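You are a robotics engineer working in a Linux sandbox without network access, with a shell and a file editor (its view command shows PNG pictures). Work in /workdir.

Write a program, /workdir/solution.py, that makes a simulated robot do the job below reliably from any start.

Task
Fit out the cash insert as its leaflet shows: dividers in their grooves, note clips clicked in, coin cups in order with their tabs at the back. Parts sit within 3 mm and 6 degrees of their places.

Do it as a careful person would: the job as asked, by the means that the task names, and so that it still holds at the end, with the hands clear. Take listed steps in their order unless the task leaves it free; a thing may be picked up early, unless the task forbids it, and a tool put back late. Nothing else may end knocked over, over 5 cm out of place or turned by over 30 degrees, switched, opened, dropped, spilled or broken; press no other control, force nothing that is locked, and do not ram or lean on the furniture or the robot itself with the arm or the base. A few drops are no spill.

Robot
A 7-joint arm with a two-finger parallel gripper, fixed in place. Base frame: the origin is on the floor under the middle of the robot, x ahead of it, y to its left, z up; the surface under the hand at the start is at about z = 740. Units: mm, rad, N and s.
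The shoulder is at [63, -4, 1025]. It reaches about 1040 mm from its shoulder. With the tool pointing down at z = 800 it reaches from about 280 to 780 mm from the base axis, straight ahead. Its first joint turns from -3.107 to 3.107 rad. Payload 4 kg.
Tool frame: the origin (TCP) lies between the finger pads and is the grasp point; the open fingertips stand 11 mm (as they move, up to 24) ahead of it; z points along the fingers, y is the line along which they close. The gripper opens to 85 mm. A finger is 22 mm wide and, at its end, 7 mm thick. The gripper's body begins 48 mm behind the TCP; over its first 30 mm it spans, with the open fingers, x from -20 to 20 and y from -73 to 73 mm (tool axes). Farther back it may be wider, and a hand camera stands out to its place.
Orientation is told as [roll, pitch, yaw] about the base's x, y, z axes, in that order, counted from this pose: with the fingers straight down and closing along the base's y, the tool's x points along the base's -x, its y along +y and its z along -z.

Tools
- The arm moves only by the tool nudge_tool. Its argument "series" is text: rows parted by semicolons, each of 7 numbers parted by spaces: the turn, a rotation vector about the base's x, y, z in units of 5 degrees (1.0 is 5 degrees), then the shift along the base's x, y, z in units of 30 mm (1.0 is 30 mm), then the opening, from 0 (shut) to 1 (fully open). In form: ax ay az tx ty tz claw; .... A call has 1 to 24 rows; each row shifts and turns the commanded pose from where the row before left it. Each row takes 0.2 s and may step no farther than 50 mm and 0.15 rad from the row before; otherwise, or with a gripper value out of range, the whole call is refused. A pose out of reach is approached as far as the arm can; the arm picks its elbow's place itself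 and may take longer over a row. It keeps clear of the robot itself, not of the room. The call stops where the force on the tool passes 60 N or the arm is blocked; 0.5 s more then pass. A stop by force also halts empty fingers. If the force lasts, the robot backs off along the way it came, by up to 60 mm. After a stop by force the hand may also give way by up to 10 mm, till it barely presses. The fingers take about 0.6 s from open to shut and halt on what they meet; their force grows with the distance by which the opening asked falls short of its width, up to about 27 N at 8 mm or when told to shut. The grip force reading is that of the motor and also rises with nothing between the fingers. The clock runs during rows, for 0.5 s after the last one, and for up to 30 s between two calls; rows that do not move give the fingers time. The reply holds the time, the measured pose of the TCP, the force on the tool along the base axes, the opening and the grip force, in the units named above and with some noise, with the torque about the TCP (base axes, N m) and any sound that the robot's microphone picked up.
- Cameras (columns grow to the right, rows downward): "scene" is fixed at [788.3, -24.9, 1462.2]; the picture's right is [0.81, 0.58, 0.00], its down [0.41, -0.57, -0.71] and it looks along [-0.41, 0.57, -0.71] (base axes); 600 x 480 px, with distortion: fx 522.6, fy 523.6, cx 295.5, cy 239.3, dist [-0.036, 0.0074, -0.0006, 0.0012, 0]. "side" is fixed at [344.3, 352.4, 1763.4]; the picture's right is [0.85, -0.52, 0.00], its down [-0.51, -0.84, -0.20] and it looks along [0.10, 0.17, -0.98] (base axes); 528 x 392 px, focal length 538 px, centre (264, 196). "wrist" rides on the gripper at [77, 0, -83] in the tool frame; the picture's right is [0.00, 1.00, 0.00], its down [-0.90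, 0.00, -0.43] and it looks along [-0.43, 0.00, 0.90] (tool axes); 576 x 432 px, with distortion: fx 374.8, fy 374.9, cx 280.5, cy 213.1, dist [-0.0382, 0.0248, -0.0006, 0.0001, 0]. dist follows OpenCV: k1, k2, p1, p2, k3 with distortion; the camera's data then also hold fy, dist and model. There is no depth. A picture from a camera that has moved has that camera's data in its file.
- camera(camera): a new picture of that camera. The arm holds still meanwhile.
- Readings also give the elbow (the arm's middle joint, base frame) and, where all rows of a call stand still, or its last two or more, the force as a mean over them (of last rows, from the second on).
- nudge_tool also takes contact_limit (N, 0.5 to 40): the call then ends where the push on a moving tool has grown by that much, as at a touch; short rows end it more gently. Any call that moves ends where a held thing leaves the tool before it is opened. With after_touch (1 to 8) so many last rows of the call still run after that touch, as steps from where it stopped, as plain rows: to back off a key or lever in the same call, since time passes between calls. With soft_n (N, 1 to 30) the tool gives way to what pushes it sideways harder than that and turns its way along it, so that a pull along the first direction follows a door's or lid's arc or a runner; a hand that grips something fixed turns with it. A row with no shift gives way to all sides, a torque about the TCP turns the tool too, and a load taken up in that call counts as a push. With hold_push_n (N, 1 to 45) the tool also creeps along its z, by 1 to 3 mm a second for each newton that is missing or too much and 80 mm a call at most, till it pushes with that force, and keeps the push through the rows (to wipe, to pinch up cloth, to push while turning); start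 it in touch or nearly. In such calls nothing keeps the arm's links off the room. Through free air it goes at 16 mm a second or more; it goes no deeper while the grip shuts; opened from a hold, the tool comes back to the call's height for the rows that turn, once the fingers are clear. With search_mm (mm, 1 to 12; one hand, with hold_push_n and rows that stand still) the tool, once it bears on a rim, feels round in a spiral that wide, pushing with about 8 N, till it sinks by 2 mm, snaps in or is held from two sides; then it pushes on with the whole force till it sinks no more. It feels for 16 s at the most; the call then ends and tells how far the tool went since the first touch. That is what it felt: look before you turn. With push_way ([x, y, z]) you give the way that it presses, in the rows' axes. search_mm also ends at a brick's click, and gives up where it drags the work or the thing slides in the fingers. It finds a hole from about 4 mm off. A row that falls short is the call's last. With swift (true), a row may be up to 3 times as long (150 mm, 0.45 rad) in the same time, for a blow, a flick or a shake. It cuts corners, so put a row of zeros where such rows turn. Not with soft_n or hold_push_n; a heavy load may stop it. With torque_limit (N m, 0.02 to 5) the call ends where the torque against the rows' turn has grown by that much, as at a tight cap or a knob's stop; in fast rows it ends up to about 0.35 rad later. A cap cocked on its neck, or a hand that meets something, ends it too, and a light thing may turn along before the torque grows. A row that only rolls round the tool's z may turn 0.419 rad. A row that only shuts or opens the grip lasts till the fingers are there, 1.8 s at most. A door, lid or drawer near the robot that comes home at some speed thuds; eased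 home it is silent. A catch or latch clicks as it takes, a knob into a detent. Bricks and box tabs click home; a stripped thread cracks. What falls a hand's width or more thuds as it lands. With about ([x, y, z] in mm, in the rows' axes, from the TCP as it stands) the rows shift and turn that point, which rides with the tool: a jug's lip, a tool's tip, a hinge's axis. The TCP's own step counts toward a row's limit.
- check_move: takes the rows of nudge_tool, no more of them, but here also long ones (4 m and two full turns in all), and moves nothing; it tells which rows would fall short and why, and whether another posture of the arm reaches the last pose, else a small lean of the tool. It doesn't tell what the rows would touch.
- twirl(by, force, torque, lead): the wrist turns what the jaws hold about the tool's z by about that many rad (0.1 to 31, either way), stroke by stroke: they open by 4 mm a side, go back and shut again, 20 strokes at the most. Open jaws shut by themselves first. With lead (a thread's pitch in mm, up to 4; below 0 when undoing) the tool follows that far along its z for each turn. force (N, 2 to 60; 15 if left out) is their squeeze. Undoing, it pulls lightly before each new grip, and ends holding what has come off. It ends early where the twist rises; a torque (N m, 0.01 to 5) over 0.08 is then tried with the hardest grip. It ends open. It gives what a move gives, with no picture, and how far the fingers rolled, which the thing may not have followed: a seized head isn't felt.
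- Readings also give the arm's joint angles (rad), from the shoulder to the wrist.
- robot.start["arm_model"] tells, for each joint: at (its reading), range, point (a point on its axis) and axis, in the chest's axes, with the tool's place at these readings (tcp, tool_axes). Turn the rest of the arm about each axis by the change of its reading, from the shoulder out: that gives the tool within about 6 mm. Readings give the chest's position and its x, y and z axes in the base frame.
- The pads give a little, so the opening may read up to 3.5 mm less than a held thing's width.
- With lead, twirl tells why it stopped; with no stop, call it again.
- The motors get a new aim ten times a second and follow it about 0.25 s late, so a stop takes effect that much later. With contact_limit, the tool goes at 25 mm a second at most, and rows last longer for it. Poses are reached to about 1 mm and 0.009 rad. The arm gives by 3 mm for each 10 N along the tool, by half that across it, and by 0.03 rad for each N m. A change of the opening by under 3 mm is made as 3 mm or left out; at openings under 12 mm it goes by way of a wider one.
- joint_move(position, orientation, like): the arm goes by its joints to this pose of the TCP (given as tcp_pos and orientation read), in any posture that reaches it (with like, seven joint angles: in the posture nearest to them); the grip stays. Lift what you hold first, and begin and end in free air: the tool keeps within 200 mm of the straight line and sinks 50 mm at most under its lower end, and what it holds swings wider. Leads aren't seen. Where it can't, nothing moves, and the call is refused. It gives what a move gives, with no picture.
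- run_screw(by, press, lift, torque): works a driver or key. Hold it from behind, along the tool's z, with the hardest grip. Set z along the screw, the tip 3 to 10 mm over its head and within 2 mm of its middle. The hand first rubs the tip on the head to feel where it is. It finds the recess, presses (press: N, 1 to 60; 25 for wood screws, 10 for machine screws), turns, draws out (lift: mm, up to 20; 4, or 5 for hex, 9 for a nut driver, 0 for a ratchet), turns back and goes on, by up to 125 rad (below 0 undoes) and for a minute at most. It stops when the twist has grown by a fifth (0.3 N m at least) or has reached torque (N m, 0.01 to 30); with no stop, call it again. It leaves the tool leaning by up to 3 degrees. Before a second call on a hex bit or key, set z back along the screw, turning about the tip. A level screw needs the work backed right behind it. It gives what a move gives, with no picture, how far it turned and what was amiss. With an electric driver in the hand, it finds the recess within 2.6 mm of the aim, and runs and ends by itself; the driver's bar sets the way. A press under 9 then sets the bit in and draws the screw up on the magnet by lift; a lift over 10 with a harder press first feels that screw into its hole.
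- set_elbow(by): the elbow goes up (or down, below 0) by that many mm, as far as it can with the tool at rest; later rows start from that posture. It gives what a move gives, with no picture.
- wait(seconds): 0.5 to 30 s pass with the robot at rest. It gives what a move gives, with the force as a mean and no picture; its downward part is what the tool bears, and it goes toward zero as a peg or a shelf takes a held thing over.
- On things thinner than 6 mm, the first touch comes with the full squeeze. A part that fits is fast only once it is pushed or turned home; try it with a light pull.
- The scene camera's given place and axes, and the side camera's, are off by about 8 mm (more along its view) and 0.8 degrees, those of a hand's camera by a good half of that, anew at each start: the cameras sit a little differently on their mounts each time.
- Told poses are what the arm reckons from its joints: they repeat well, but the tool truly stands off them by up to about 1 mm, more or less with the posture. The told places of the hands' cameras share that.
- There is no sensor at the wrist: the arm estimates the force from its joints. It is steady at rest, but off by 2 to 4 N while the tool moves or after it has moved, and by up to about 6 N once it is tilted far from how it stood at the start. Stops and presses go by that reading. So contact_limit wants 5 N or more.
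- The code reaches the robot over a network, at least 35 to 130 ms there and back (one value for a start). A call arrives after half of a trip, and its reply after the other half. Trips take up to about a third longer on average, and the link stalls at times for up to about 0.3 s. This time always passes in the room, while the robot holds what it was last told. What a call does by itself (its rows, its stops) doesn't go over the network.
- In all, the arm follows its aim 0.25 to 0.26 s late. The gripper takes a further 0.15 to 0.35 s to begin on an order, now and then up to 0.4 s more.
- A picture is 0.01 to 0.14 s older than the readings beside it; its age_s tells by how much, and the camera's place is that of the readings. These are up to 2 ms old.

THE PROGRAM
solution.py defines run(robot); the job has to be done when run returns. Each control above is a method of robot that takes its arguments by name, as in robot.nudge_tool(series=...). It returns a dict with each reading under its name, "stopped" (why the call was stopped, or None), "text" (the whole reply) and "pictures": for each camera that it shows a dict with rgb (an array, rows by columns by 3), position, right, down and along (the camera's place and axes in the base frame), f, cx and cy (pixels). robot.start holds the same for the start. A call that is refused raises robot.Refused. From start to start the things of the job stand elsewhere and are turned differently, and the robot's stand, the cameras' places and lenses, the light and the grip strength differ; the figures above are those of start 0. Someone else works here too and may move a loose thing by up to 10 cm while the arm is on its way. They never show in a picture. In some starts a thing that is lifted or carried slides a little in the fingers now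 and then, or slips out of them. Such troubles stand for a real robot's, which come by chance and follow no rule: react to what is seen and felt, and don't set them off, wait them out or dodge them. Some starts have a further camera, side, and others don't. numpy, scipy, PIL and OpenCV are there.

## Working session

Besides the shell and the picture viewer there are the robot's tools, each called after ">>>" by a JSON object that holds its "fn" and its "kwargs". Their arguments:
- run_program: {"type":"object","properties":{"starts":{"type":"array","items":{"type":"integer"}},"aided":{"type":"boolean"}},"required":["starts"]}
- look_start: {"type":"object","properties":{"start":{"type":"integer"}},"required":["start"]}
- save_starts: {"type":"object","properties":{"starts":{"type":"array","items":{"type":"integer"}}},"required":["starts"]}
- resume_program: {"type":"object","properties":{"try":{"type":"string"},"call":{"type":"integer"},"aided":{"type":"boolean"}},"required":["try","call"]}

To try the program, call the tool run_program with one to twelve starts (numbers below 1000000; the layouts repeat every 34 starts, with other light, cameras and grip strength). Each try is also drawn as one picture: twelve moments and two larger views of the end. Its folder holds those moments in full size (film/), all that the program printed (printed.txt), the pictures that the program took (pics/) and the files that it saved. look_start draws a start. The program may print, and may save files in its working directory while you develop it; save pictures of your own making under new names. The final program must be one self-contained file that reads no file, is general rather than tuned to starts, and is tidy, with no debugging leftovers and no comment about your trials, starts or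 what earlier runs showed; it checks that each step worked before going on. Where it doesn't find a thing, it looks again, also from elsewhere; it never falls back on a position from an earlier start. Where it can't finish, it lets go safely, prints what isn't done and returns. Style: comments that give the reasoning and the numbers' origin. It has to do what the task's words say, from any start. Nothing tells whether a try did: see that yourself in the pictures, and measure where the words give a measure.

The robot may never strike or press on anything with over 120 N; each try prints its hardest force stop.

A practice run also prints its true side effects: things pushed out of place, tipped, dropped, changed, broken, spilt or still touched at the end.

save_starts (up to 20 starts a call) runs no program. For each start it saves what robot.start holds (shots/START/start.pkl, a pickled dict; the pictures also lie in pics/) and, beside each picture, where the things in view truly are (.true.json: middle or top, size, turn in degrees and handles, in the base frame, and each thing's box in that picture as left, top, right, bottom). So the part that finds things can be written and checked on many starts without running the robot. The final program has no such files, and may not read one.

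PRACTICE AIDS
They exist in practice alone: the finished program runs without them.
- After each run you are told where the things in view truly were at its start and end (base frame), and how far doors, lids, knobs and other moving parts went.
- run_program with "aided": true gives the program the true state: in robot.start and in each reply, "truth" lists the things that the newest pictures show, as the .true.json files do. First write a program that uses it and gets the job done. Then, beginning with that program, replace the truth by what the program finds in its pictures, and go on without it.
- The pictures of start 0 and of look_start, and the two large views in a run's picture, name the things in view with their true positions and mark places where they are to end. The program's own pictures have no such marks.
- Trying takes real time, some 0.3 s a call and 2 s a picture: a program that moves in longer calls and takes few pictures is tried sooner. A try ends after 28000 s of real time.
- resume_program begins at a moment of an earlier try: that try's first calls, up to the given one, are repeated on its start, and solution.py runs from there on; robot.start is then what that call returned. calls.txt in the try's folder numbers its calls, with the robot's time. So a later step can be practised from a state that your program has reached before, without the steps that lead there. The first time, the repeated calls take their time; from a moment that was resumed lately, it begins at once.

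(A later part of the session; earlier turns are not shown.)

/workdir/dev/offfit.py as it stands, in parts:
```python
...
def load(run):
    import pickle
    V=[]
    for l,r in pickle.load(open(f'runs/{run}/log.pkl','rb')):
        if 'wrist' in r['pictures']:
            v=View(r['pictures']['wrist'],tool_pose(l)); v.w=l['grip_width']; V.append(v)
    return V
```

```bash
cd /workdir; ls runs/008_start0 runs/008_start0/pics | head -100; sed -n 120,216p runs/008_start0/printed.txt | cut -c1-250 | grep -v "go push\|depth -0"
```

```text
runs/008_start0:
calls.txt
film
film.png
log.pkl
pics
printed.txt
solution.py

runs/008_start0/pics:
000_scene.json
000_scene.png
000_side.json
000_side.png
000_wrist.json
000_wrist.png
002_wrist.json
002_wrist.png
005_wrist.json
005_wrist.png
007_wrist.json
007_wrist.png
010_wrist.json
010_wrist.png
012_wrist.json
012_wrist.png
016_wrist.json
016_wrist.png
019_wrist.json
019_wrist.png
021_wrist.json
021_wrist.png
025_wrist.json
025_wrist.png
030_wrist.json
030_wrist.png
032_wrist.json
032_wrist.png
035_wrist.json
035_wrist.png
039_wrist.json
039_wrist.png
042_wrist.json
042_wrist.png
044_wrist.json
044_wrist.png
048_wrist.json
048_wrist.png
053_wrist.json
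053_wrist.png
056_wrist.json
056_wrist.png
058_wrist.json
058_wrist.png
062_wrist.json
062_wrist.png
065_wrist.json
065_wrist.png
067_wrist.json
067_wrist.png
071_wrist.json
071_wrist.png
076_wrist.json
076_wrist.png
079_wrist.json
079_wrist.png
081_wrist.json
081_wrist.png
085_wrist.json
085_wrist.png
088_wrist.json
088_wrist.png
091_wrist.json
091_wrist.png
094_wrist.json
094_wrist.png
104_wrist.json
104_wrist.png
108_wrist.json
108_wrist.png
111_wrist.json
111_wrist.png
113_wrist.json
113_wrist.png
116_wrist.json
116_wrist.png
120_wrist.json
120_wrist.png
122_wrist.json
122_wrist.png
126_wrist.json
126_wrist.png
135_wrist.json
135_wrist.png
140_wrist.json
140_wrist.png
142_wrist.json
142_wrist.png
144_wrist.json
144_wrist.png
  go lift t 115.5 [542.69 327.36 834.62] err [-0.09 -0.06 -0.72] F [-0.5, -1.1, -0.5] [0.3, -0.02, 0.01] w 23.9 26.4 j [ 0.66  0.71  0.18  1.59 -0.35  0.63  0.62]  
  go lift t 116.8 [542.67 327.34 889.47] err [ 0.23  0.16 -0.17] F [-0.5, 0.6, 0.1] [0.03, 0.05, -0.03] w 23.9 26.5 j [ 0.68  0.63  0.21  1.54 -0.31  0.77  0.57]  
  lifted (np.float64(0.5769230769230769), 52) [-0.07  0.26  0.43] [-0.02 -0.99  0.04]
  go carry t 119.6 [466.25 631.32 836.96] err [-0.95 -0.02  0.24] F [0.4, 0.7, 0.9] [-0.14, 0.19, 0.04] w 23.9 26.1 j [ 1.12  1.11  0.33  0.72 -0.27  1.12 -0.15]  
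  hover (np.float64(0.76), 50) [0.13 0.62 0.22] [-0.04  0.02  0.03]
  insert (np.float64(0.8063492063492064), 315) [-0.01 -0.58  0.03] [-0.02  0.   -0.  ]
  go align t 120.9 [465.29 631.27 834.15] err [ 0.51 -0.07 -0.35] F [0.1, 0.7, 1.5] [-0.11, 0.13, -0.03] w 23.9 26.3 j [ 1.12  1.12  0.33  0.7  -0.27  1.13 -0.15]  
  go insert t 122.8 [465.29 631.27 815.15] err [ 0.11 -0.37  8.05] F [-0.3, 0.8, 2.2] [-0.15, 0.01, 0.09] w 23.9 26.3 j [ 1.12  1.13  0.33  0.71 -0.27  1.11 -0.15] stopped in row 5: the force on the tool changed by as much as was asked; the commanded
  depth 6.056434675416881
  depth 6.759116493030433
  depth 6.665469642684457
  depth 6.664591614639562
  depth 6.564591614639653
  depth -1.0488174600195634
  depth -1.1488174600195862
  go relax t 131.5 [465.29 631.27 817.15] err [ 0.71 -0.27 -1.15] F [1.0, -0.6, 1.9] [-0.15, 0.2, 0.09] w 23.9 27.4 j [ 1.12  1.14  0.32  0.71 -0.27  1.1  -0.16]  
  go grip t 133.1 [465.43 631.22 816.92] err [-0.33  0.38  0.98] F [-1.1, 0.0, 1.4] [-0.01, -0.03, -0.04] w 32.8 0.0 j [ 1.12  1.13  0.32  0.73 -0.27  1.09 -0.16]  {'mean force': [0.48, -0.81, 1.27]}
  go  t 134.1 [465.36 631.29 847.11] err [ 0.54 -0.09  0.69] F [-0.7, -0.5, -0.9] [0.24, -0.05, 0.09] w 32.8 0.1 j [ 1.12  1.11  0.33  0.69 -0.26  1.15 -0.16]  
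  go  t 135.4 [465.47 631.27 917.25] err [ 0.13 -0.07  0.25] F [-0.8, -1.2, 0.9] [0.21, -0.04, 0.02] w 60.1 0.0 j [ 1.1   1.07  0.32  0.54 -0.24  1.33 -0.18]  
  insert after (np.float64(0.8292181069958847), 486) [-0.13  0.29 -0.03] [ 0.01  0.01 -0.03]
  part after (np.float64(1.0), 69) [-0.07  0.71  0.76] [ 2.52  0.06 -0.06]
===== clip [574.5  306.81 778.37] [  2.86   0.   -40.  ]
tilt 0.2
  go to part t 138.4 [571.41 303.14 915.16] err [-0.71 -0.34  0.84] F [0.3, 0.4, 0.5] [-0.03, 0.07, -0.03] w 60.1 0.0 j [ 0.59  0.62  0.18  1.46 -0.28  0.85  0.58]  
  far [574.46 305.04 778.25] [  2.9   -0.04 -39.18] (np.float64(0.9855072463768116), 69)
  go pre t 139.8 [571.41 301.32 850.04] err [-0.31 -0.32 -0.04] F [0.2, 1.0, 0.2] [-0.21, 0.04, -0.02] w 32.8 0.0 j [ 0.57  0.71  0.16  1.53 -0.33  0.7   0.65]  
  near [574.54 304.81 778.27] [  2.87  -0.   -39.14] (np.float64(0.9444444444444444), 72) [ 0.21 -0.13  0.03]
  go down t 142.4 [571.51 301.08 805.07] err [-0.41  0.52 -0.17] F [-1.5, 0.8, 1.5] [-0.16, -0.06, -0.08] w 32.8 0.1 j [ 0.56  0.78  0.13  1.57 -0.35  0.59  0.68]  
  go grip t 143.7 [571.51 301.08 805.07] err [-0.21  0.42 -0.07] F [-1.3, 0.8, 1.7] [-0.15, -0.1, -0.09] w 23.9 27.1 j [ 0.55  0.78  0.13  1.57 -0.35  0.59  0.68]  {'mean force': [-1.43, 0.82, 1.68]}
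  grasped (np.float64(0.3181818181818182), 44) [-0.39  0.    0.14] [ 0.   -0.28 -0.02]
  go lift t 144.9 [571.47 301.17 825.06] err [-1.07  0.13  0.74] F [0.0, 0.8, -0.4] [-0.14, 0.09, -0.05] w 23.9 26.9 j [ 0.56  0.74  0.14  1.55 -0.33  0.64  0.67]  
  go lift t 146.1 [571.26 301.19 880.2 ] err [-0.06  0.31  0.1 ] F [-0.5, 0.1, 1.6] [0.08, 0.04, -0.03] w 23.9 26.8 j [ 0.57  0.67  0.16  1.5  -0.3   0.77  0.62]  
  lifted (np.float64(0.36363636363636365), 44) [-0.19  0.1  -0.02] [-0.   -0.1  -0.02]
  go carry t 148.9 [510.81 582.93 826.89] err [-0.11  0.37 -0.79] F [-0.8, 0.0, 0.3] [0.07, 0.03, -0.03] w 23.9 26.8 j [ 1.03  1.09  0.32  0.8  -0.29  1.07 -0.04]  
  hover (np.float64(0.8222222222222222), 45) [-0.12  0.12  0.6 ] [-0.01 -0.21  0.02]
  insert (np.float64(0.6677966101694915), 295) [ 0.59 -0.42 -0.09] [-0.03  0.    0.05]
  go align t 150.2 [510.8  582.41 824.35] err [ 0.2  -0.71  0.05] F [-0.9, 0.5, 0.2] [0.05, -0.01, -0.08] w 23.9 26.4 j [ 1.03  1.09  0.32  0.81 -0.29  1.06 -0.04]  
  go insert t 152.1 [510.8  582.41 805.35] err [ 0.3  -0.51  8.25] F [-0.5, 0.2, 0.3] [0.02, -0.03, 0.01] w 23.9 26.5 j [ 1.03  1.1   0.32  0.82 -0.29  1.04 -0.04] stopped in row 5: the force on the tool changed by as much as was asked; the commanded
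  depth 6.26448210987644
  depth 4.664482109876417
  depth 2.7644821098764396
  depth 0.9644821098763714
  depth 0.8644821098764623
  depth 0.7677116358745479
  depth 0.7677116358745479
  go relax t 160.8 [510.8  582.41 807.35] err [-0.1  -0.31  0.85] F [-0.9, -2.2, 3.0] [0.14, 0.01, 0.05] w 23.9 27.0 j [ 1.03  1.11  0.31  0.82 -0.29  1.03 -0.04]  
  go grip t 162.1 [510.78 582.34 807.52] err [ 0.22  0.36 -1.02] F [-0.7, -0.7, -1.2] [0.24, -0.04, 0.02] w 32.8 0.1 j [ 1.03  1.11  0.31  0.82 -0.29  1.03 -0.04]  {'mean force': [-0.43, -0.98, 0.3]}
  go  t 163.2 [510.82 582.42 837.32] err [-0.12  0.08  0.58] F [0.7, -0.3, -2.4] [0.17, 0.18, -0.01] w 32.8 0.1 j [ 1.03  1.07  0.32  0.79 -0.28  1.09 -0.04]  
  go  t 164.4 [510.8  582.43 907.43] err [-0.2   0.27  0.27] F [0.7, -0.2, -0.1] [0.02, 0.16, 0.08] w 60.1 0.0 j [ 1.02  1.02  0.32  0.67 -0.26  1.26 -0.07]  
  insert after (np.float64(0.7315010570824524), 473) [-0.07  0.19 -0.18] [ 0.04  0.01 -0.01]
  part after (np.float64(0.7681159420289855), 69) [-0.2   0.66  2.24] [ 1.99 -0.06 -0.24]
===== clip [604.5  280.81 778.37] [  2.86   0.   -40.  ]
tilt 0.2
  go to part t 167.5 [601.41 277.14 915.16] err [ 0.09 -0.44 -0.26] F [-0.4, -0.7, 1.1] [0.15, 0.1, 0.09] w 60.1 0.1 j [ 0.52  0.66  0.18  1.39 -0.3   0.9   0.65]  
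  far [604.91 279.11 778.28] [  3.27  -0.   -39.95] (np.float64(1.0), 69)
  go pre t 168.9 [601.7  275.28 850.05] err [0.2  0.12 0.05] F [-1.9, 1.4, 0.2] [-0.12, -0.17, -0.08] w 32.8 0.2 j [ 0.51  0.74  0.17  1.48 -0.35  0.73  0.72]  
  near [605.12 279.14 778.29] [  3.35   0.03 -39.88] (np.float64(0.6842105263157895), 76) [0.15 0.16 0.  ]
  go down t 171.6 [601.91 275.27 805.05] err [-0.41  0.33 -0.85] F [-0.2, 1.0, 1.7] [-0.05, 0.04, 0.01] w 32.8 0.1 j [ 0.49  0.81  0.13  1.51 -0.37  0.62  0.74]  
  go grip t 173.0 [601.91 275.27 805.05] err [-0.51  0.13  0.55] F [-0.3, 0.6, 1.7] [-0.01, 0.01, -0.04] w 23.9 26.7 j [ 0.49  0.8   0.13  1.51 -0.37  0.63  0.74]  {'mean force': [-0.35, 0.75, 1.49]}
  grasped (np.float64(0.4418604651162791), 43) [ 0.4   0.03 -0.12] [ 0.    0.38 -0.01]
  go lift t 174.2 [601.81 275.3  825.16] err [-1.01 -0.1   0.44] F [0.0, 0.5, -1.3] [0.02, 0.07, 0.02] w 23.9 26.7 j [ 0.49  0.77  0.14  1.5  -0.35  0.67  0.73]  
  go lift t 175.5 [601.61 275.28 880.25] err [-0.01  0.52  0.35] F [-1.0, -0.5, -0.1] [0.19, 0.01, -0.01] w 23.9 26.6 j [ 0.51  0.7   0.17  1.45 -0.32  0.8   0.68]  
  lifted (np.float64(0.37777777777777777), 45) [-0.54  0.19 -0.23] [-0.   -0.19 -0.03]
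  go carry t 178.2 [556.64 534.25 827.08] err [-0.44 -0.25 -0.58] F [-1.5, 0.9, 1.6] [-0.08, -0.07, -0.1] w 23.9 27.0 j [ 0.94  1.07  0.32  0.84 -0.31  1.06  0.07]  
  hover (np.float64(0.2222222222222222), 45) [ 0.22 -0.11  0.11] [ 0.01 -0.05 -0.03]
  insert (np.float64(0.7671957671957672), 189) [-0.2  -0.35 -0.02] [-0.01  0.   -0.  ]
  go align t 179.5 [556.16 533.91 824.1 ] err [ 0.14 -0.11 -0.1 ] F [-1.5, 1.0, 2.0] [-0.11, -0.04, -0.1] w 23.9 26.9 j [ 0.94  1.07  0.32  0.85 -0.31  1.05  0.08]  
  go insert t 181.3 [556.16 533.91 805.1 ] err [ 0.14 -0.41  9.  ] F [-0.6, 0.8, 2.5] [-0.12, 0.05, 0.04] w 23.9 26.3 j [ 0.94  1.08  0.31  0.87 -0.31  1.02  0.08] stopped in row 5: the force on the tool changed by as much as was asked; the commanded
  depth 7.019928009967202
  depth 5.426893789469204
  depth 3.4268937894692044
  depth 1.726893789469159
  depth 1.726893789469159
  depth 1.62689378946925
  depth 1.5268937894692272
  go relax t 190.0 [556.16 533.91 807.1 ] err [ 0.64 -0.21  1.7 ] F [-0.5, 1.3, 4.7] [-0.18, 0.09, -0.02] w 23.9 26.9 j [ 0.94  1.08  0.31  0.87 -0.31  1.01  0.08]  
  go grip t 191.4 [556.29 533.87 807.44] err [ 0.11 -0.37 -0.04] F [-0.3, 1.4, 1.9] [-0.13, 0.04, -0.01] w 32.8 0.1 j [ 0.94  1.08  0.31  0.87 -0.31  1.01  0.08]  {'mean force': [-0.33, 1.44, 3.45]}
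  go  t 192.5 [556.31 533.79 837.43] err [ 0.19 -0.39  0.77] F [-1.2, 0.7, 0.8] [0.05, -0.12, -0.03] w 32.8 0.1 j [ 0.93  1.05  0.31  0.85 -0.3   1.07  0.07]  
  go  t 193.7 [556.35 533.72 907.58] err [-0.75 -0.32 -0.38] F [-0.7, 0.2, 1.0] [0.06, -0.06, 0.05] w 60.1 0.1 j [ 0.93  0.99  0.31  0.74 -0.27  1.23  0.04]  
```

```bash
cd /workdir; cat tmp/mont.py; cat tmp/crop.py; cat dev/offfit.py; head -30 runs/008_start0/calls.txt | cut -c1-200
```

```text
import cv2, numpy as np, sys
def mont(files, cols, out, scale=1.0, size=None):
    ims=[cv2.imread(f) for f in files]
    ims=[i if i is not None else np.zeros((100,100,3),np.uint8) for i in ims]
    if size is None: size=(int(ims[0].shape[1]*scale),int(ims[0].shape[0]*scale))
    ims=[cv2.resize(i,size,interpolation=cv2.INTER_AREA if scale<1 else cv2.INTER_CUBIC) for i in ims]
    while len(ims)%cols: ims.append(np.zeros_like(ims[0]))
    cv2.imwrite(out,np.vstack([np.hstack(ims[i:i+cols]) for i in range(0,len(ims),cols)]))
if __name__=='__main__':
    mont(sys.argv[4:],int(sys.argv[2]),sys.argv[1],float(sys.argv[3]))
import cv2,numpy as np
def crop(f,x0,y0,w,h,s,gamma=1.0):
    im=cv2.imread(f)[y0:y0+h,x0:x0+w]
    im=cv2.resize(im,None,fx=s,fy=s,interpolation=cv2.INTER_CUBIC)
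    return (255*(im/255.)**gamma).astype(np.uint8)
from models import *
def dimfit(V,build,P,free,objs,X0=None,sched=(8,6,4,3,2,2,2),sv=(0.4,0.002),extra=None,back=BENCH,fixX=False,verbose=True,osig=(50,50,0.5,1e-4,1e-4,1),Dv=None,prior=2.0):
    """objs: list of poses; V: views (v.w opening)"""
    P=dict(P); P0=dict(P); X=np.zeros(6) if X0 is None else np.array(X0,float); objs=[T.copy() for T in objs]; O0=[T.copy() for T in objs]
    Dv=np.zeros((len(V),6)) if Dv is None else Dv.copy(); Do=np.zeros((len(objs),6))
    nf=len(free); no=len(objs); n=nf+6+6*no+6*len(V)
    camf=lambda k,X,d: V[k].told@twist(X)@twist(d)
    for reach in sched:
        sh=build(P); shd=[build({**P,f:P[f]+0.01}) for f in free]
        H=np.zeros((n,n)); g=np.zeros(n); stats=[]
        for k,v in enumerate(V):
            cam=camf(k,X,Dv[k]); scene=[(sh,T) for T in objs]+[(hand_mask(getattr(v,'w',85)),v.hand)]+(extra or [])
            for o,T in enumerate(objs):
                i,uv,nn,u=visible(v,cam,sh,T,scene,back=back)
                if len(i)<3: continue
                off,st=match(v,uv,nn,u,reach)
                w=np.minimum(st/0.06,1)**2/(1+(off/max(0.5,reach/4))**2)**2
                pts=sh.points[i]; J=np.zeros((len(i),n))
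                f=lambda cam,T,p:((v.pixel(apply(inv(cam)@T,p))-uv)*nn).sum(1)
                for a in range(nf): J[:,a]=f(cam,T,shd[a].sample(sh.ei[i],sh.et[i])[0])/0.01
                for a in range(6):
                    e=np.zeros(6); e[a]=1e-4
                    J[:,nf+a]=J[:,nf+6+6*no+6*k+a]=f(cam@twist(e),T,pts)/1e-4
                    J[:,nf+6+6*o+a]=f(cam,T@twist(e),pts)/1e-4
                H+=J.T@(J*w[:,None]); g+=J.T@(w*off); stats.append((np.sum(w*off**2),w.sum(),len(i)))
        sig=np.r_[[prior]*nf,[1e-5]*6 if fixX else [5]*3+[0.01]*3,list(osig)*no,([sv[0]]*3+[sv[1]]*3)*len(V)]
        cur=np.r_[[P[f]-P0[f] for f in free],X*(not fixX),Do.ravel(),Dv.ravel()]
        Hp=H+np.diag(1/sig**2); d=np.linalg.solve(Hp,g-cur/sig**2)
        for a,f in enumerate(free): P[f]+=d[a]
        X+=d[nf:nf+6]; Do+=d[nf+6:nf+6+6*no].reshape(-1,6); Dv+=d[nf+6+6*no:].reshape(-1,6)
        objs=[T@twist(x) for T,x in zip(O0,Do)]
        s=np.sum(stats,0)
        if verbose: print(reach,'rms %.3f  w %.0f/%d'%(np.sqrt(s[0]/s[1]),s[1],s[2]))
    sd=np.sqrt(np.diag(np.linalg.inv(Hp)))
    if verbose:
        print({f:(round(float(P[f]),2),round(float(sd[a]),2)) for a,f in enumerate(free)}); print('X',X[:3].round(2),np.degrees(X[3:]).round(3))
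        for T in objs: print('obj',T[:3,3].round(2),Rotation.from_matrix(T[:3,:3]).as_euler('xyz',degrees=True).round(2))
    return P,X,objs,Dv,[camf(k,X,Dv[k]) for k in range(len(V))]
def sheet(ims,cols,out):
    ims=list(ims)
    while len(ims)%cols: ims.append(np.zeros_like(ims[0]))
    cv2.imwrite(out,np.vstack([np.hstack(ims[i:i+cols]) for i in range(0,len(ims),cols)]))
def load(run):
    import pickle
    V=[]
    for l,r in pickle.load(open(f'runs/{run}/log.pkl','rb')):
        if 'wrist' in r['pictures']:
            v=View(r['pictures']['wrist'],tool_pose(l)); v.w=l['grip_width']; V.append(v)
    return V
1 4.0 s nudge_tool
2 4.1 s camera
3 6.8 s nudge_tool
4 7.0 s camera
5 11.4 s nudge_tool
6 11.6 s camera
7 15.8 s nudge_tool
8 16.0 s camera
9 17.3 s nudge_tool
10 17.4 s camera
11 19.9 s nudge_tool
12 21.3 s nudge_tool
13 21.5 s camera
14 22.6 s nudge_tool
15 23.8 s nudge_tool
16 24.0 s camera
17 26.2 s nudge_tool
18 26.4 s camera
19 27.7 s nudge_tool
20 29.2 s nudge_tool
21 29.4 s camera
22 30.7 s nudge_tool
23 31.7 s nudge_tool
24 33.5 s nudge_tool
25 33.6 s camera
26 36.6 s nudge_tool
27 36.8 s camera
28 38.0 s nudge_tool
29 38.2 s camera
30 40.7 s nudge_tool
```

```bash
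cd /workdir; P=runs/008_start0/pics; python3 tmp/mont.py tmp/a.png 3 1.0 $P/016_wrist.png $P/019_wrist.png $P/021_wrist.png $P/025_wrist.png $P/039_wrist.png $P/042_wrist.png; ls $P | grep png | tr '\n' ' '
```

```text
000_scene.png 000_side.png 000_wrist.png 002_wrist.png 005_wrist.png 007_wrist.png 010_wrist.png 012_wrist.png 016_wrist.png 019_wrist.png 021_wrist.png 025_wrist.png 030_wrist.png 032_wrist.png 035_wrist.png 039_wrist.png 042_wrist.png 044_wrist.png 048_wrist.png 053_wrist.png 056_wrist.png 058_wrist.png 062_wrist.png 065_wrist.png 067_wrist.png 071_wrist.png 076_wrist.png 079_wrist.png 081_wrist.png 085_wrist.png 088_wrist.png 091_wrist.png 094_wrist.png 104_wrist.png 108_wrist.png 111_wrist.png 113_wrist.png 116_wrist.png 120_wrist.png 122_wrist.png 126_wrist.png 135_wrist.png 140_wrist.png 142_wrist.png 144_wrist.png 148_wrist.png 151_wrist.png 153_wrist.png 157_wrist.png 166_wrist.png 170_wrist.png 172_wrist.png 174_wrist.png 178_wrist.png 181_wrist.png 183_wrist.png 187_wrist.png 195_wrist.png 200_wrist.png 202_wrist.png 204_wrist.png 208_wrist.png 211_wrist.png 213_wrist.png 216_wrist.png 221_wrist.png 223_wrist.png 225_wrist.png 228_wrist.png 232_wrist.png 234_wrist.png 237_wrist.png 241_wrist.png 244_wrist.png 246_wrist.png 249_wrist.png 252_wrist.png 254_wrist.png 258_wrist.png 262_wrist.png 264_wrist.png 266_wrist.png 269_wrist.png 273_wrist.png 275_wrist.png 278_wrist.png 282_wrist.png 284_wrist.png 287_wrist.png 290_wrist.png 293_wrist.png 295_wrist.png 298_wrist.png 303_wrist.png 305_wrist.png 
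```

View /workdir/tmp/a.png

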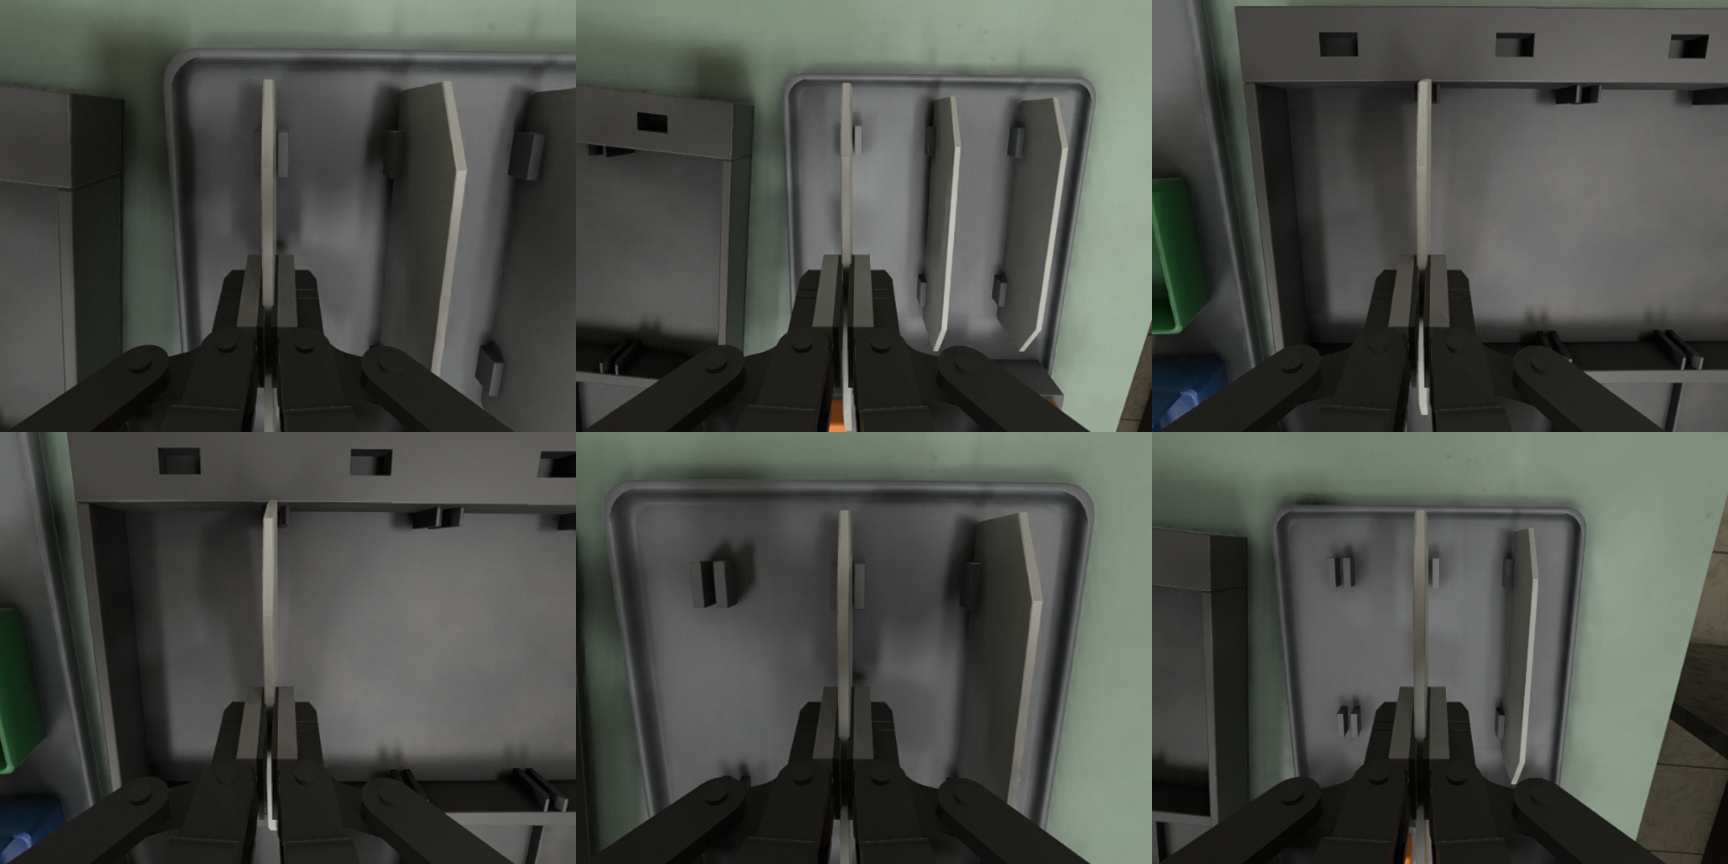

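View /workdir/runs/008_start0/film.png

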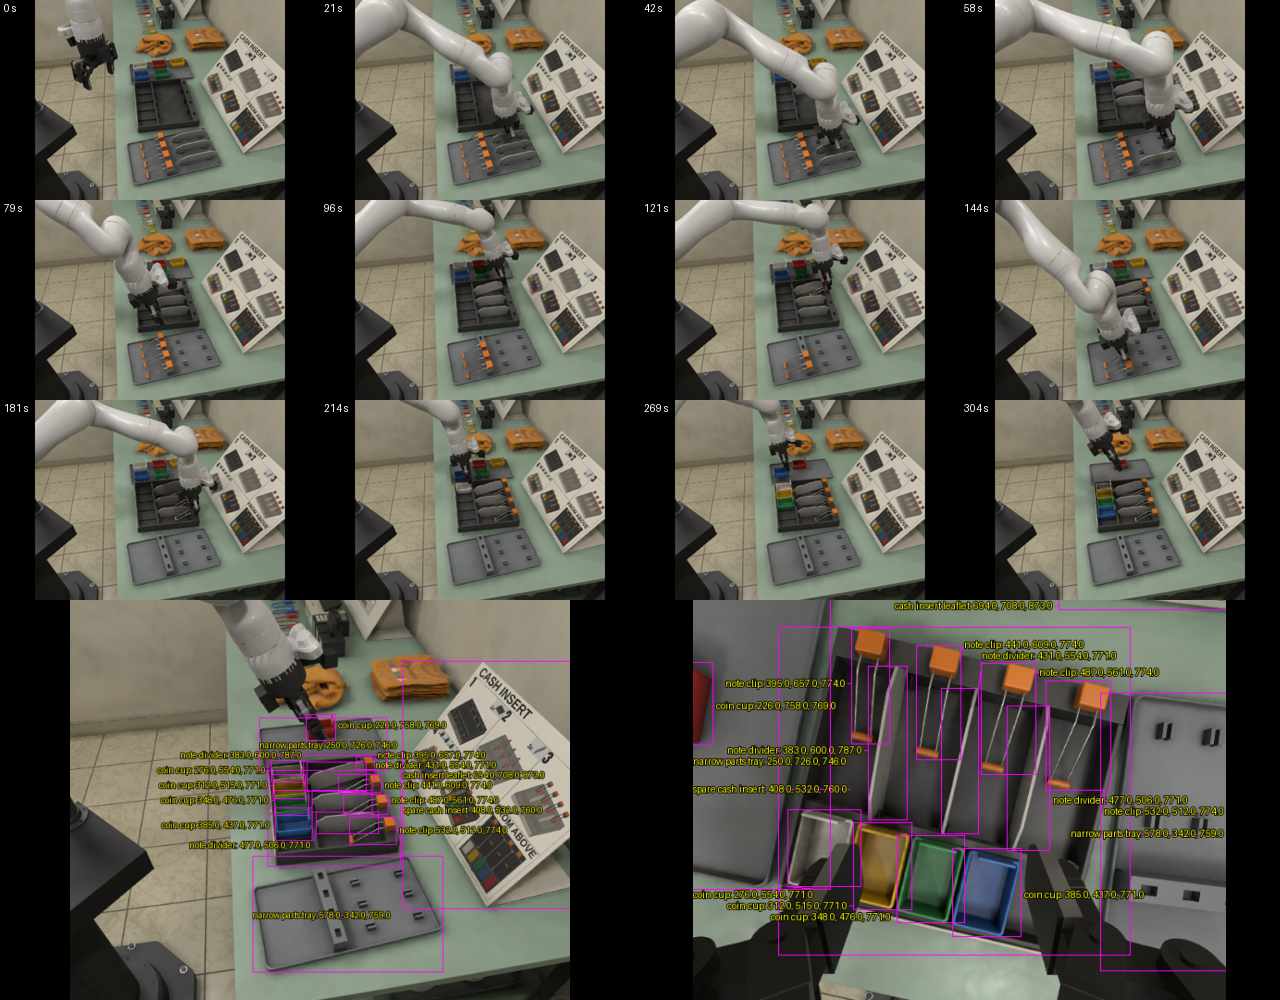

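```bash
cd /workdir; cat > tmp/t1.py <<'E'
import pickle,numpy as np
L=pickle.load(open('runs/008_start0/log.pkl','rb'))
for k,(l,r) in enumerate(L):
    if k in range(3,11) or k>=len(L)-8:
        print(k,l['tag'],l['tcp_pos'],l['orientation'],l['grip_width'])
        for t in r['truth']:
            if ('divider' in t['name'] and k<12) or ('cup' in t['name'] and k>12): 
                if np.hypot(t['centre'][0]-l['tcp_pos'][0],t['centre'][1]-l['tcp_pos'][1])<40: print('    ',t)
E
python3 tmp/t1.py; P=runs/008_start0/pics; python3 tmp/mont.py tmp/a.png 3 1.0 $P/284_wrist.png $P/287_wrist.png $P/290_wrist.png $P/269_wrist.png $P/275_wrist.png $P/278_wrist.png
```

```text
3 far divider [594.3, 433.0, 897.1] [0.005, 0.197, -2.269] 60.1
     {'name': 'note divider', 'centre': [594.0, 435.0, 769.0], 'size': [3.0, 135.0, 50.0], 'yaw': -40.0, 'tilt': 0, 'foot_top_z': [744.0, 794.0]}
4 near divider [594.2, 433.4, 832.5] [0.005, 0.199, -2.269] 26.0
     {'name': 'note divider', 'centre': [594.0, 435.0, 769.0], 'size': [3.0, 135.0, 50.0], 'yaw': -40.0, 'tilt': 0, 'foot_top_z': [744.0, 794.0]}
5 grasp divider [594.2, 432.8, 787.3] [0.004, 0.197, -2.271] 2.8
     {'name': 'note divider', 'centre': [594.0, 435.0, 769.0], 'size': [3.0, 135.0, 50.0], 'yaw': -40.0, 'tilt': 0, 'foot_top_z': [744.0, 794.0]}
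6 lifted divider [594.1, 432.5, 862.8] [0.005, 0.197, -2.269] 2.8
     {'name': 'note divider', 'centre': [595.0, 435.0, 825.0], 'size': [3.0, 135.0, 50.0], 'yaw': -40.0, 'tilt': 0, 'foot_top_z': [799.0, 850.0]}
7 hover divider [382.0, 599.0, 834.3] [0.01, 0.194, -2.38] 3.2
     {'name': 'note divider', 'centre': [384.0, 601.0, 796.0], 'size': [3.0, 135.0, 50.0], 'yaw': -47.0, 'tilt': 7, 'foot_top_z': [763.0, 829.0]}
8 seated divider [380.1, 597.5, 823.4] [0.012, 0.192, -2.38] 2.8
     {'name': 'note divider', 'centre': [383.0, 601.0, 787.0], 'size': [3.0, 135.0, 50.0], 'yaw': -46.0, 'tilt': 15, 'foot_top_z': [745.0, 828.0]}
9 after divider [380.3, 597.5, 923.4] [0.009, 0.197, -2.381] 60.3
     {'name': 'note divider', 'centre': [383.0, 601.0, 787.0], 'size': [3.0, 135.0, 50.0], 'yaw': -46.0, 'tilt': 15, 'foot_top_z': [745.0, 828.0]}
10 far divider [629.8, 402.6, 897.2] [0.0, 0.201, -2.271] 60.3
     {'name': 'note divider', 'centre': [631.0, 404.0, 769.0], 'size': [3.0, 135.0, 50.0], 'yaw': -40.0, 'tilt': 0, 'foot_top_z': [744.0, 794.0]}
84 far cup [239.9, 772.8, 912.7] [-0.002, 0.405, -2.358] 60.1
     {'name': 'coin cup', 'centre': [222.0, 754.0, 769.0], 'size': [50.0, 72.0, 50.0], 'yaw': -45.0, 'tilt': 0, 'foot_top_z': [744.0, 794.0]}
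85 near cup [240.5, 772.3, 847.7] [-0.002, 0.402, -2.349] 44.0
     {'name': 'coin cup', 'centre': [222.0, 754.0, 769.0], 'size': [50.0, 72.0, 50.0], 'yaw': -45.0, 'tilt': 0, 'foot_top_z': [744.0, 794.0]}
86 grasp cup [240.6, 771.7, 803.4] [-0.002, 0.402, -2.349] 34.0
     {'name': 'coin cup', 'centre': [222.0, 754.0, 769.0], 'size': [50.0, 72.0, 50.0], 'yaw': -45.0, 'tilt': 0, 'foot_top_z': [744.0, 794.0]}
87 lifted cup [240.7, 772.0, 830.9] [-0.002, 0.402, -2.351] 0.0
     {'name': 'coin cup', 'centre': [226.0, 758.0, 769.0], 'size': [50.0, 72.0, 50.0], 'yaw': -44.0, 'tilt': 0, 'foot_top_z': [744.0, 794.0]}
88 hover cup [441.1, 414.7, 842.5] [-0.005, 0.398, -2.386] 0.0
89 seated cup [441.1, 414.4, 802.2] [-0.005, 0.398, -2.386] 0.0
90 after cup [441.2, 414.9, 903.1] [-0.005, 0.4, -2.386] 60.8
91 end [390.3, 503.9, 987.4] [-0.004, 0.44, -2.152] 60.8
```

View /workdir/tmp/a.png

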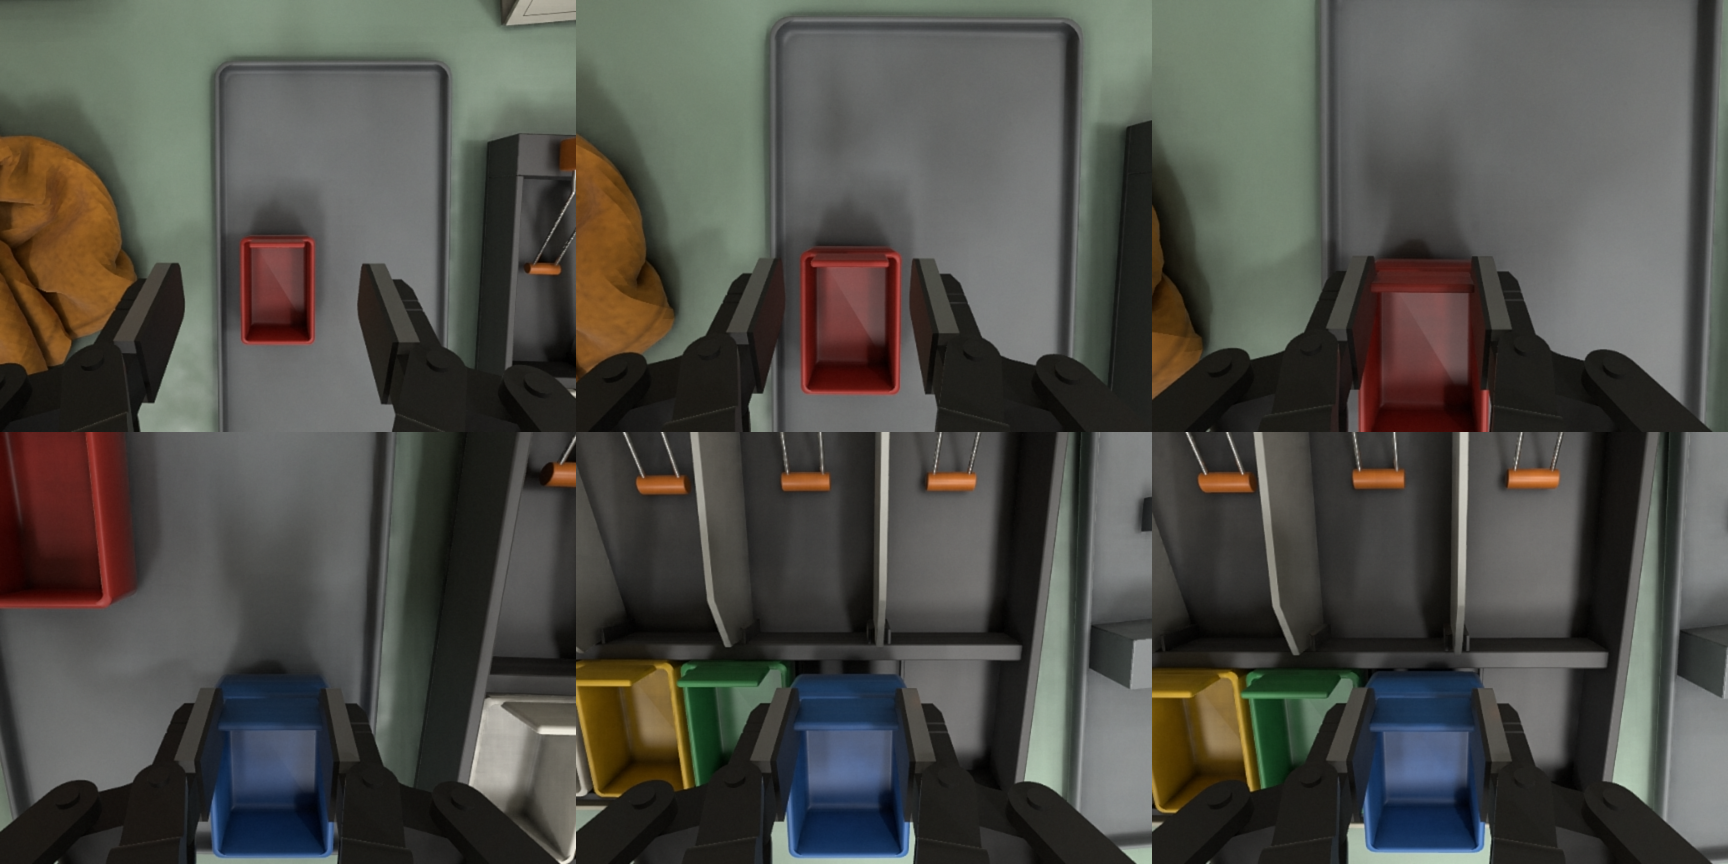

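```bash
cd /workdir; cat > tmp/t1.py <<'E'
import pickle,numpy as np
L=pickle.load(open('runs/008_start0/log.pkl','rb'))
def near(tr,l,n): return [(t['centre'],t['yaw'],t['tilt']) for t in tr or [] if n in t['name'] and np.hypot(t['centre'][0]-l['tcp_pos'][0],t['centre'][1]-l['tcp_pos'][1])<45]
for k,(l,r) in enumerate(L):
    n=l['tag'].split()[-1]
    if n in('cup','clip','divider') and l['tag'].split()[0] in ('grasp','lifted','hover','seated'):
        a=near(r['truth'],l,n)
        print(k,l['tag'],l['tcp_pos'],l['grip_width'],near(l.get('truth'),l,n),[(np.round(np.array(c)-l['tcp_pos'],1).tolist(),y,t) for c,y,t in a])
print(L[5][0]['text'])
E
python3 tmp/t1.py; cat shots/0/pics/000_scene.true.json | head -60
```

```text
5 grasp divider [594.2, 432.8, 787.3] 2.8 [([594.0, 435.0, 769.0], -40.0, 0)] [([-0.2, 2.2, -18.3], -40.0, 0)]
6 lifted divider [594.1, 432.5, 862.8] 2.8 [([595.0, 435.0, 824.0], -40.0, 0)] [([0.9, 2.5, -37.8], -40.0, 0)]
7 hover divider [382.0, 599.0, 834.3] 3.2 [([384.0, 601.0, 796.0], -47.0, 7)] [([2.0, 2.0, -38.3], -47.0, 7)]
8 seated divider [380.1, 597.5, 823.4] 2.8 [([383.0, 601.0, 787.0], -46.0, 15)] [([2.9, 3.5, -36.4], -46.0, 15)]
12 grasp divider [630.8, 401.2, 787.6] 2.8 [([631.0, 403.0, 769.0], -40.0, 0)] [([0.2, 1.8, -18.6], -40.0, 0)]
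13 lifted divider [630.1, 401.5, 862.1] 2.8 [([631.0, 404.0, 844.0], -40.0, 0)] [([0.9, 2.5, -18.1], -40.0, 0)]
14 hover divider [430.6, 551.5, 832.1] 2.8 [([431.0, 553.0, 813.0], -46.0, 0)] [([0.4, 1.5, -19.1], -46.0, 0)]
15 seated divider [431.1, 551.9, 789.5] 2.8 [([431.0, 554.0, 771.0], -46.0, 0)] [([-0.1, 2.1, -18.5], -46.0, 0)]
19 grasp divider [666.8, 369.4, 787.4] 2.8 [([668.0, 372.0, 769.0], -40.0, 0)] [([1.2, 2.6, -18.4], -40.0, 0)]
20 lifted divider [667.2, 370.0, 862.5] 2.8 [([668.0, 373.0, 844.0], -40.0, 0)] [([0.8, 3.0, -18.5], -40.0, 0)]
21 hover divider [475.2, 502.1, 831.0] 2.8 [([476.0, 504.0, 813.0], -47.0, 0)] [([0.8, 1.9, -18.0], -47.0, 0)]
22 seated divider [476.0, 503.1, 789.3] 2.8 [([477.0, 505.0, 771.0], -47.0, 0)] [([1.0, 1.9, -18.3], -47.0, 0)]
26 grasp clip [510.5, 352.5, 804.9] 23.9 [([491.0, 331.0, 771.0], -40.0, 3)] [([-19.5, -21.5, -33.9], -40.0, 3)]
27 lifted clip [510.9, 353.0, 880.8] 23.9 [([492.0, 332.0, 846.0], -40.0, 3)] [([-18.9, -21.0, -34.8], -40.0, 3)]
28 hover clip [417.6, 677.3, 827.8] 23.9 [([395.0, 658.0, 794.0], -46.0, 2)] [([-21.6, -19.3, -33.8], -46.0, 2)]
30 seated clip [418.1, 677.0, 806.7] 23.9 [([395.0, 657.0, 774.0], -46.0, 0)] [([-23.1, -20.0, -32.7], -46.0, 0)]
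34 grasp clip [543.3, 327.5, 814.7] 23.9 [([523.0, 304.0, 770.0], -39.0, 3)] [([-20.3, -23.5, -44.7], -39.0, 3)]
35 lifted clip [542.9, 327.5, 889.3] 23.9 [([522.0, 304.0, 845.0], -39.0, 3)] [([-19.9, -23.5, -44.3], -39.0, 3)]
36 hover clip [465.3, 631.3, 837.2] 23.9 [([441.0, 610.0, 793.0], -47.0, 2)] [([-24.3, -22.3, -44.2], -47.0, 2)]
38 seated clip [466.0, 631.0, 816.0] 23.9 [([441.0, 609.0, 774.0], -47.0, 0)] [([-25.0, -22.0, -42.0], -47.0, 0)]
42 grasp clip [571.3, 301.5, 805.0] 23.9 [([551.0, 278.0, 771.0], -39.0, 3)] [([-20.3, -23.5, -34.0], -39.0, 3)]
43 lifted clip [571.2, 301.5, 880.3] 23.9 [([551.0, 278.0, 846.0], -39.0, 3)] [([-20.2, -23.5, -34.3], -39.0, 3)]
44 hover clip [510.7, 583.3, 826.1] 23.9 [([487.0, 562.0, 793.0], -46.0, 1)] [([-23.7, -22.3, -33.1], -46.0, 1)]
46 seated clip [510.7, 582.1, 808.2] 23.9 [([487.0, 561.0, 775.0], -46.0, 1)] [([-23.7, -21.1, -33.2], -46.0, 1)]
50 grasp clip [601.4, 275.4, 805.6] 23.9 [([581.0, 253.0, 770.0], -40.0, 3)] [([-20.4, -22.4, -35.6], -40.0, 3)]
51 lifted clip [601.6, 275.8, 880.6] 23.9 [([582.0, 253.0, 845.0], -40.0, 3)] [([-19.6, -22.8, -35.6], -40.0, 3)]
52 hover clip [556.2, 534.0, 826.5] 23.9 [([532.0, 512.0, 793.0], -46.0, 0)] [([-24.2, -22.0, -33.5], -46.0, 0)]
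54 seated clip [556.8, 533.7, 808.8] 23.9 [([532.0, 512.0, 775.0], -46.0, 1)] [([-24.8, -21.7, -33.8], -46.0, 1)]
58 grasp cup [169.0, 700.4, 802.4] 34.0 [([148.0, 680.0, 769.0], -44.0, 0)] [([-21.0, -20.4, -33.4], -44.0, 0)]
59 lifted cup [168.9, 701.0, 877.1] 34.0 [([148.0, 681.0, 844.0], -44.0, 0)] [([-20.9, -20.0, -33.1], -44.0, 0)]
60 hover cup [296.9, 570.7, 842.6] 34.0 [([276.0, 552.0, 809.0], -46.0, 1)] [([-20.9, -18.7, -33.6], -46.0, 1)]
61 seated cup [297.0, 572.8, 804.4] 34.0 [([276.0, 554.0, 771.0], -46.0, 0)] [([-21.0, -18.8, -33.4], -46.0, 0)]
65 grasp cup [308.0, 841.2, 801.5] 34.0 [([292.0, 826.0, 769.0], -44.0, 0)] [([-16.0, -15.2, -32.5], -44.0, 0)]
66 lifted cup [308.4, 840.9, 876.1] 34.0 [([292.0, 825.0, 844.0], -44.0, 0)] [([-16.4, -15.9, -32.1], -44.0, 0)]
67 hover cup [329.0, 529.6, 841.4] 34.0 [([312.0, 515.0, 809.0], -46.0, 0)] [([-17.0, -14.6, -32.4], -46.0, 0)]
68 seated cup [329.5, 529.4, 803.3] 34.0 [([312.0, 515.0, 771.0], -46.0, 0)] [([-17.5, -14.4, -32.3], -46.0, 0)]
72 grasp cup [298.3, 716.9, 802.8] 34.0 [([278.0, 698.0, 769.0], -44.0, 0)] [([-20.3, -18.9, -33.8], -44.0, 0)]
73 lifted cup [298.5, 717.6, 878.0] 34.0 [([279.0, 699.0, 844.0], -44.0, 0)] [([-19.5, -18.6, -34.0], -44.0, 0)]
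74 hover cup [370.0, 493.2, 842.8] 34.0 [([349.0, 475.0, 809.0], -46.0, 1)] [([-21.0, -18.2, -33.8], -46.0, 1)]
75 seated cup [369.2, 494.7, 804.8] 34.0 [([349.0, 476.0, 771.0], -46.0, 1)] [([-20.2, -18.7, -33.8], -46.0, 1)]
79 grasp cup [226.4, 644.4, 803.0] 34.0 [([205.0, 624.0, 769.0], -44.0, 0)] [([-21.4, -20.4, -34.0], -44.0, 0)]
80 lifted cup [226.4, 644.2, 877.9] 34.0 [([206.0, 624.0, 844.0], -44.0, 0)] [([-20.4, -20.2, -33.9], -44.0, 0)]
81 hover cup [407.1, 455.7, 841.2] 34.0 [([385.0, 436.0, 807.0], -47.0, 1)] [([-22.1, -18.7, -34.2], -47.0, 1)]
82 seated cup [406.8, 456.7, 830.4] 34.0 [([385.0, 438.0, 796.0], -47.0, 2)] [([-21.8, -18.7, -34.4], -47.0, 2)]
86 grasp cup [240.6, 771.7, 803.4] 34.0 [([222.0, 754.0, 769.0], -45.0, 0)] [([-18.6, -17.7, -34.4], -45.0, 0)]
87 lifted cup [240.7, 772.0, 830.9] 0.0 [([226.0, 758.0, 769.0], -44.0, 0)] [([-14.7, -14.0, -61.9], -44.0, 0)]
88 hover cup [441.1, 414.7, 842.5] 0.0 [] []
89 seated cup [441.1, 414.4, 802.2] 0.0 [] []
clock: 21.3
tcp_pos: [594.2, 432.8, 787.3]
orientation: [0.004, 0.197, -2.271]
wrist_force: [0.5, -1.1, 1.2]
mean force: [0.48, -1.16, 1.23]
wrist_torque: [0.27, 0.27, 0.08]
grip_width: 2.8
grip_force: 21.9
joint angles: [0.744, 1.011, 0.183, 1.094, -0.253, 0.864, 0.358]
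elbow: [326.0, 237.9, 1248.0]
joints allow a turn about the tool's z of: [3.84, -3.316]
chest position: [-0.0, 0.2, 1024.9]
chest axes: [[1.0, 0.0, 0.0], [0.0, 1.0, 0.0], [0.0, 0.0, 1.0]]
{"time_s": 0.0, "things": [{"name": "spare cash insert", "centre": [408.0, 531.0, 760.0], "size": [276.0, 253.0, 40.0], "yaw": -46.0, "tilt": 0, "foot_top_z": [740.0, 780.0], "box": [237, 186, 396, 319]}, {"name": "note divider", "centre": [594.0, 435.0, 769.0], "size": [3.0, 135.0, 50.0], "yaw": -40.0, "tilt": 0, "foot_top_z": [744.0, 794.0], "box": [329, 310, 411, 344]}, {"name": "note divider", "centre": [630.0, 404.0, 769.0], "size": [3.0, 135.0, 50.0], "yaw": -40.0, "tilt": 0, "foot_top_z": [744.0, 794.0], "box": [338, 335, 423, 370]}, {"name": "note divider", "centre": [667.0, 373.0, 769.0], "size": [3.0, 135.0, 50.0], "yaw": -40.0, "tilt": 0, "foot_top_z": [744.0, 794.0], "box": [347, 361, 436, 397]}, {"name": "coin cup", "centre": [149.0, 680.0, 769.0], "size": [50.0, 72.0, 50.0], "yaw": -45.0, "tilt": 0, "foot_top_z": [744.0, 794.0], "box": [235, 141, 269, 172]}, {"name": "coin cup", "centre": [292.0, 825.0, 769.0], "size": [50.0, 72.0, 50.0], "yaw": -45.0, "tilt": 0, "foot_top_z": [744.0, 794.0], "box": [324, 133, 359, 164]}, {"name": "coin cup", "centre": [279.0, 698.0, 769.0], "size": [50.0, 72.0, 50.0], "yaw": -45.0, "tilt": 0, "foot_top_z": [744.0, 794.0], "box": [286, 158, 323, 190]}, {"name": "coin cup", "centre": [205.0, 624.0, 769.0], "size": [50.0, 72.0, 50.0], "yaw": -45.0, "tilt": 0, "foot_top_z": [744.0, 794.0], "box": [237, 163, 274, 196]}, {"name": "coin cup", "centre": [222.0, 754.0, 769.0], "size": [50.0, 72.0, 50.0], "yaw": -45.0, "tilt": 0, "foot_top_z": [744.0, 794.0], "box": [281, 137, 315, 168]}, {"name": "note clip", "centre": [491.0, 332.0, 770.0], "size":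 [24.0, 92.0, 48.0], "yaw": -40.0, "tilt": 3, "foot_top_z": [744.0, 797.0], "box": [252, 317, 310, 358]}, {"name": "note clip", "centre": [521.0, 306.0, 770.0], "size": [24.0, 92.0, 48.0], "yaw": -40.0, "tilt": 3, "foot_top_z": [744.0, 797.0], "box": [256, 337, 316, 380]}, {"name": "note clip", "centre": [552.0, 280.0, 770.0], "size": [24.0, 92.0, 48.0], "yaw": -40.0, "tilt": 3, "foot_top_z": [744.0, 797.0], "box": [261, 360, 324, 404]}, {"name": "note clip", "centre": [582.0, 254.0, 770.0], "size": [24.0, 92.0, 48.0], "yaw": -40.0, "tilt": 3, "foot_top_z": [744.0, 797.0], "box": [267, 384, 331, 429]}, {"name": "narrow parts tray", "centre": [579.0, 343.0, 759.0], "size": [170.0, 320.0, 38.0], "yaw": -40.0, "tilt": 0, "foot_top_z": [740.0, 778.0], "box": [220, 307, 448, 446]}]}
```

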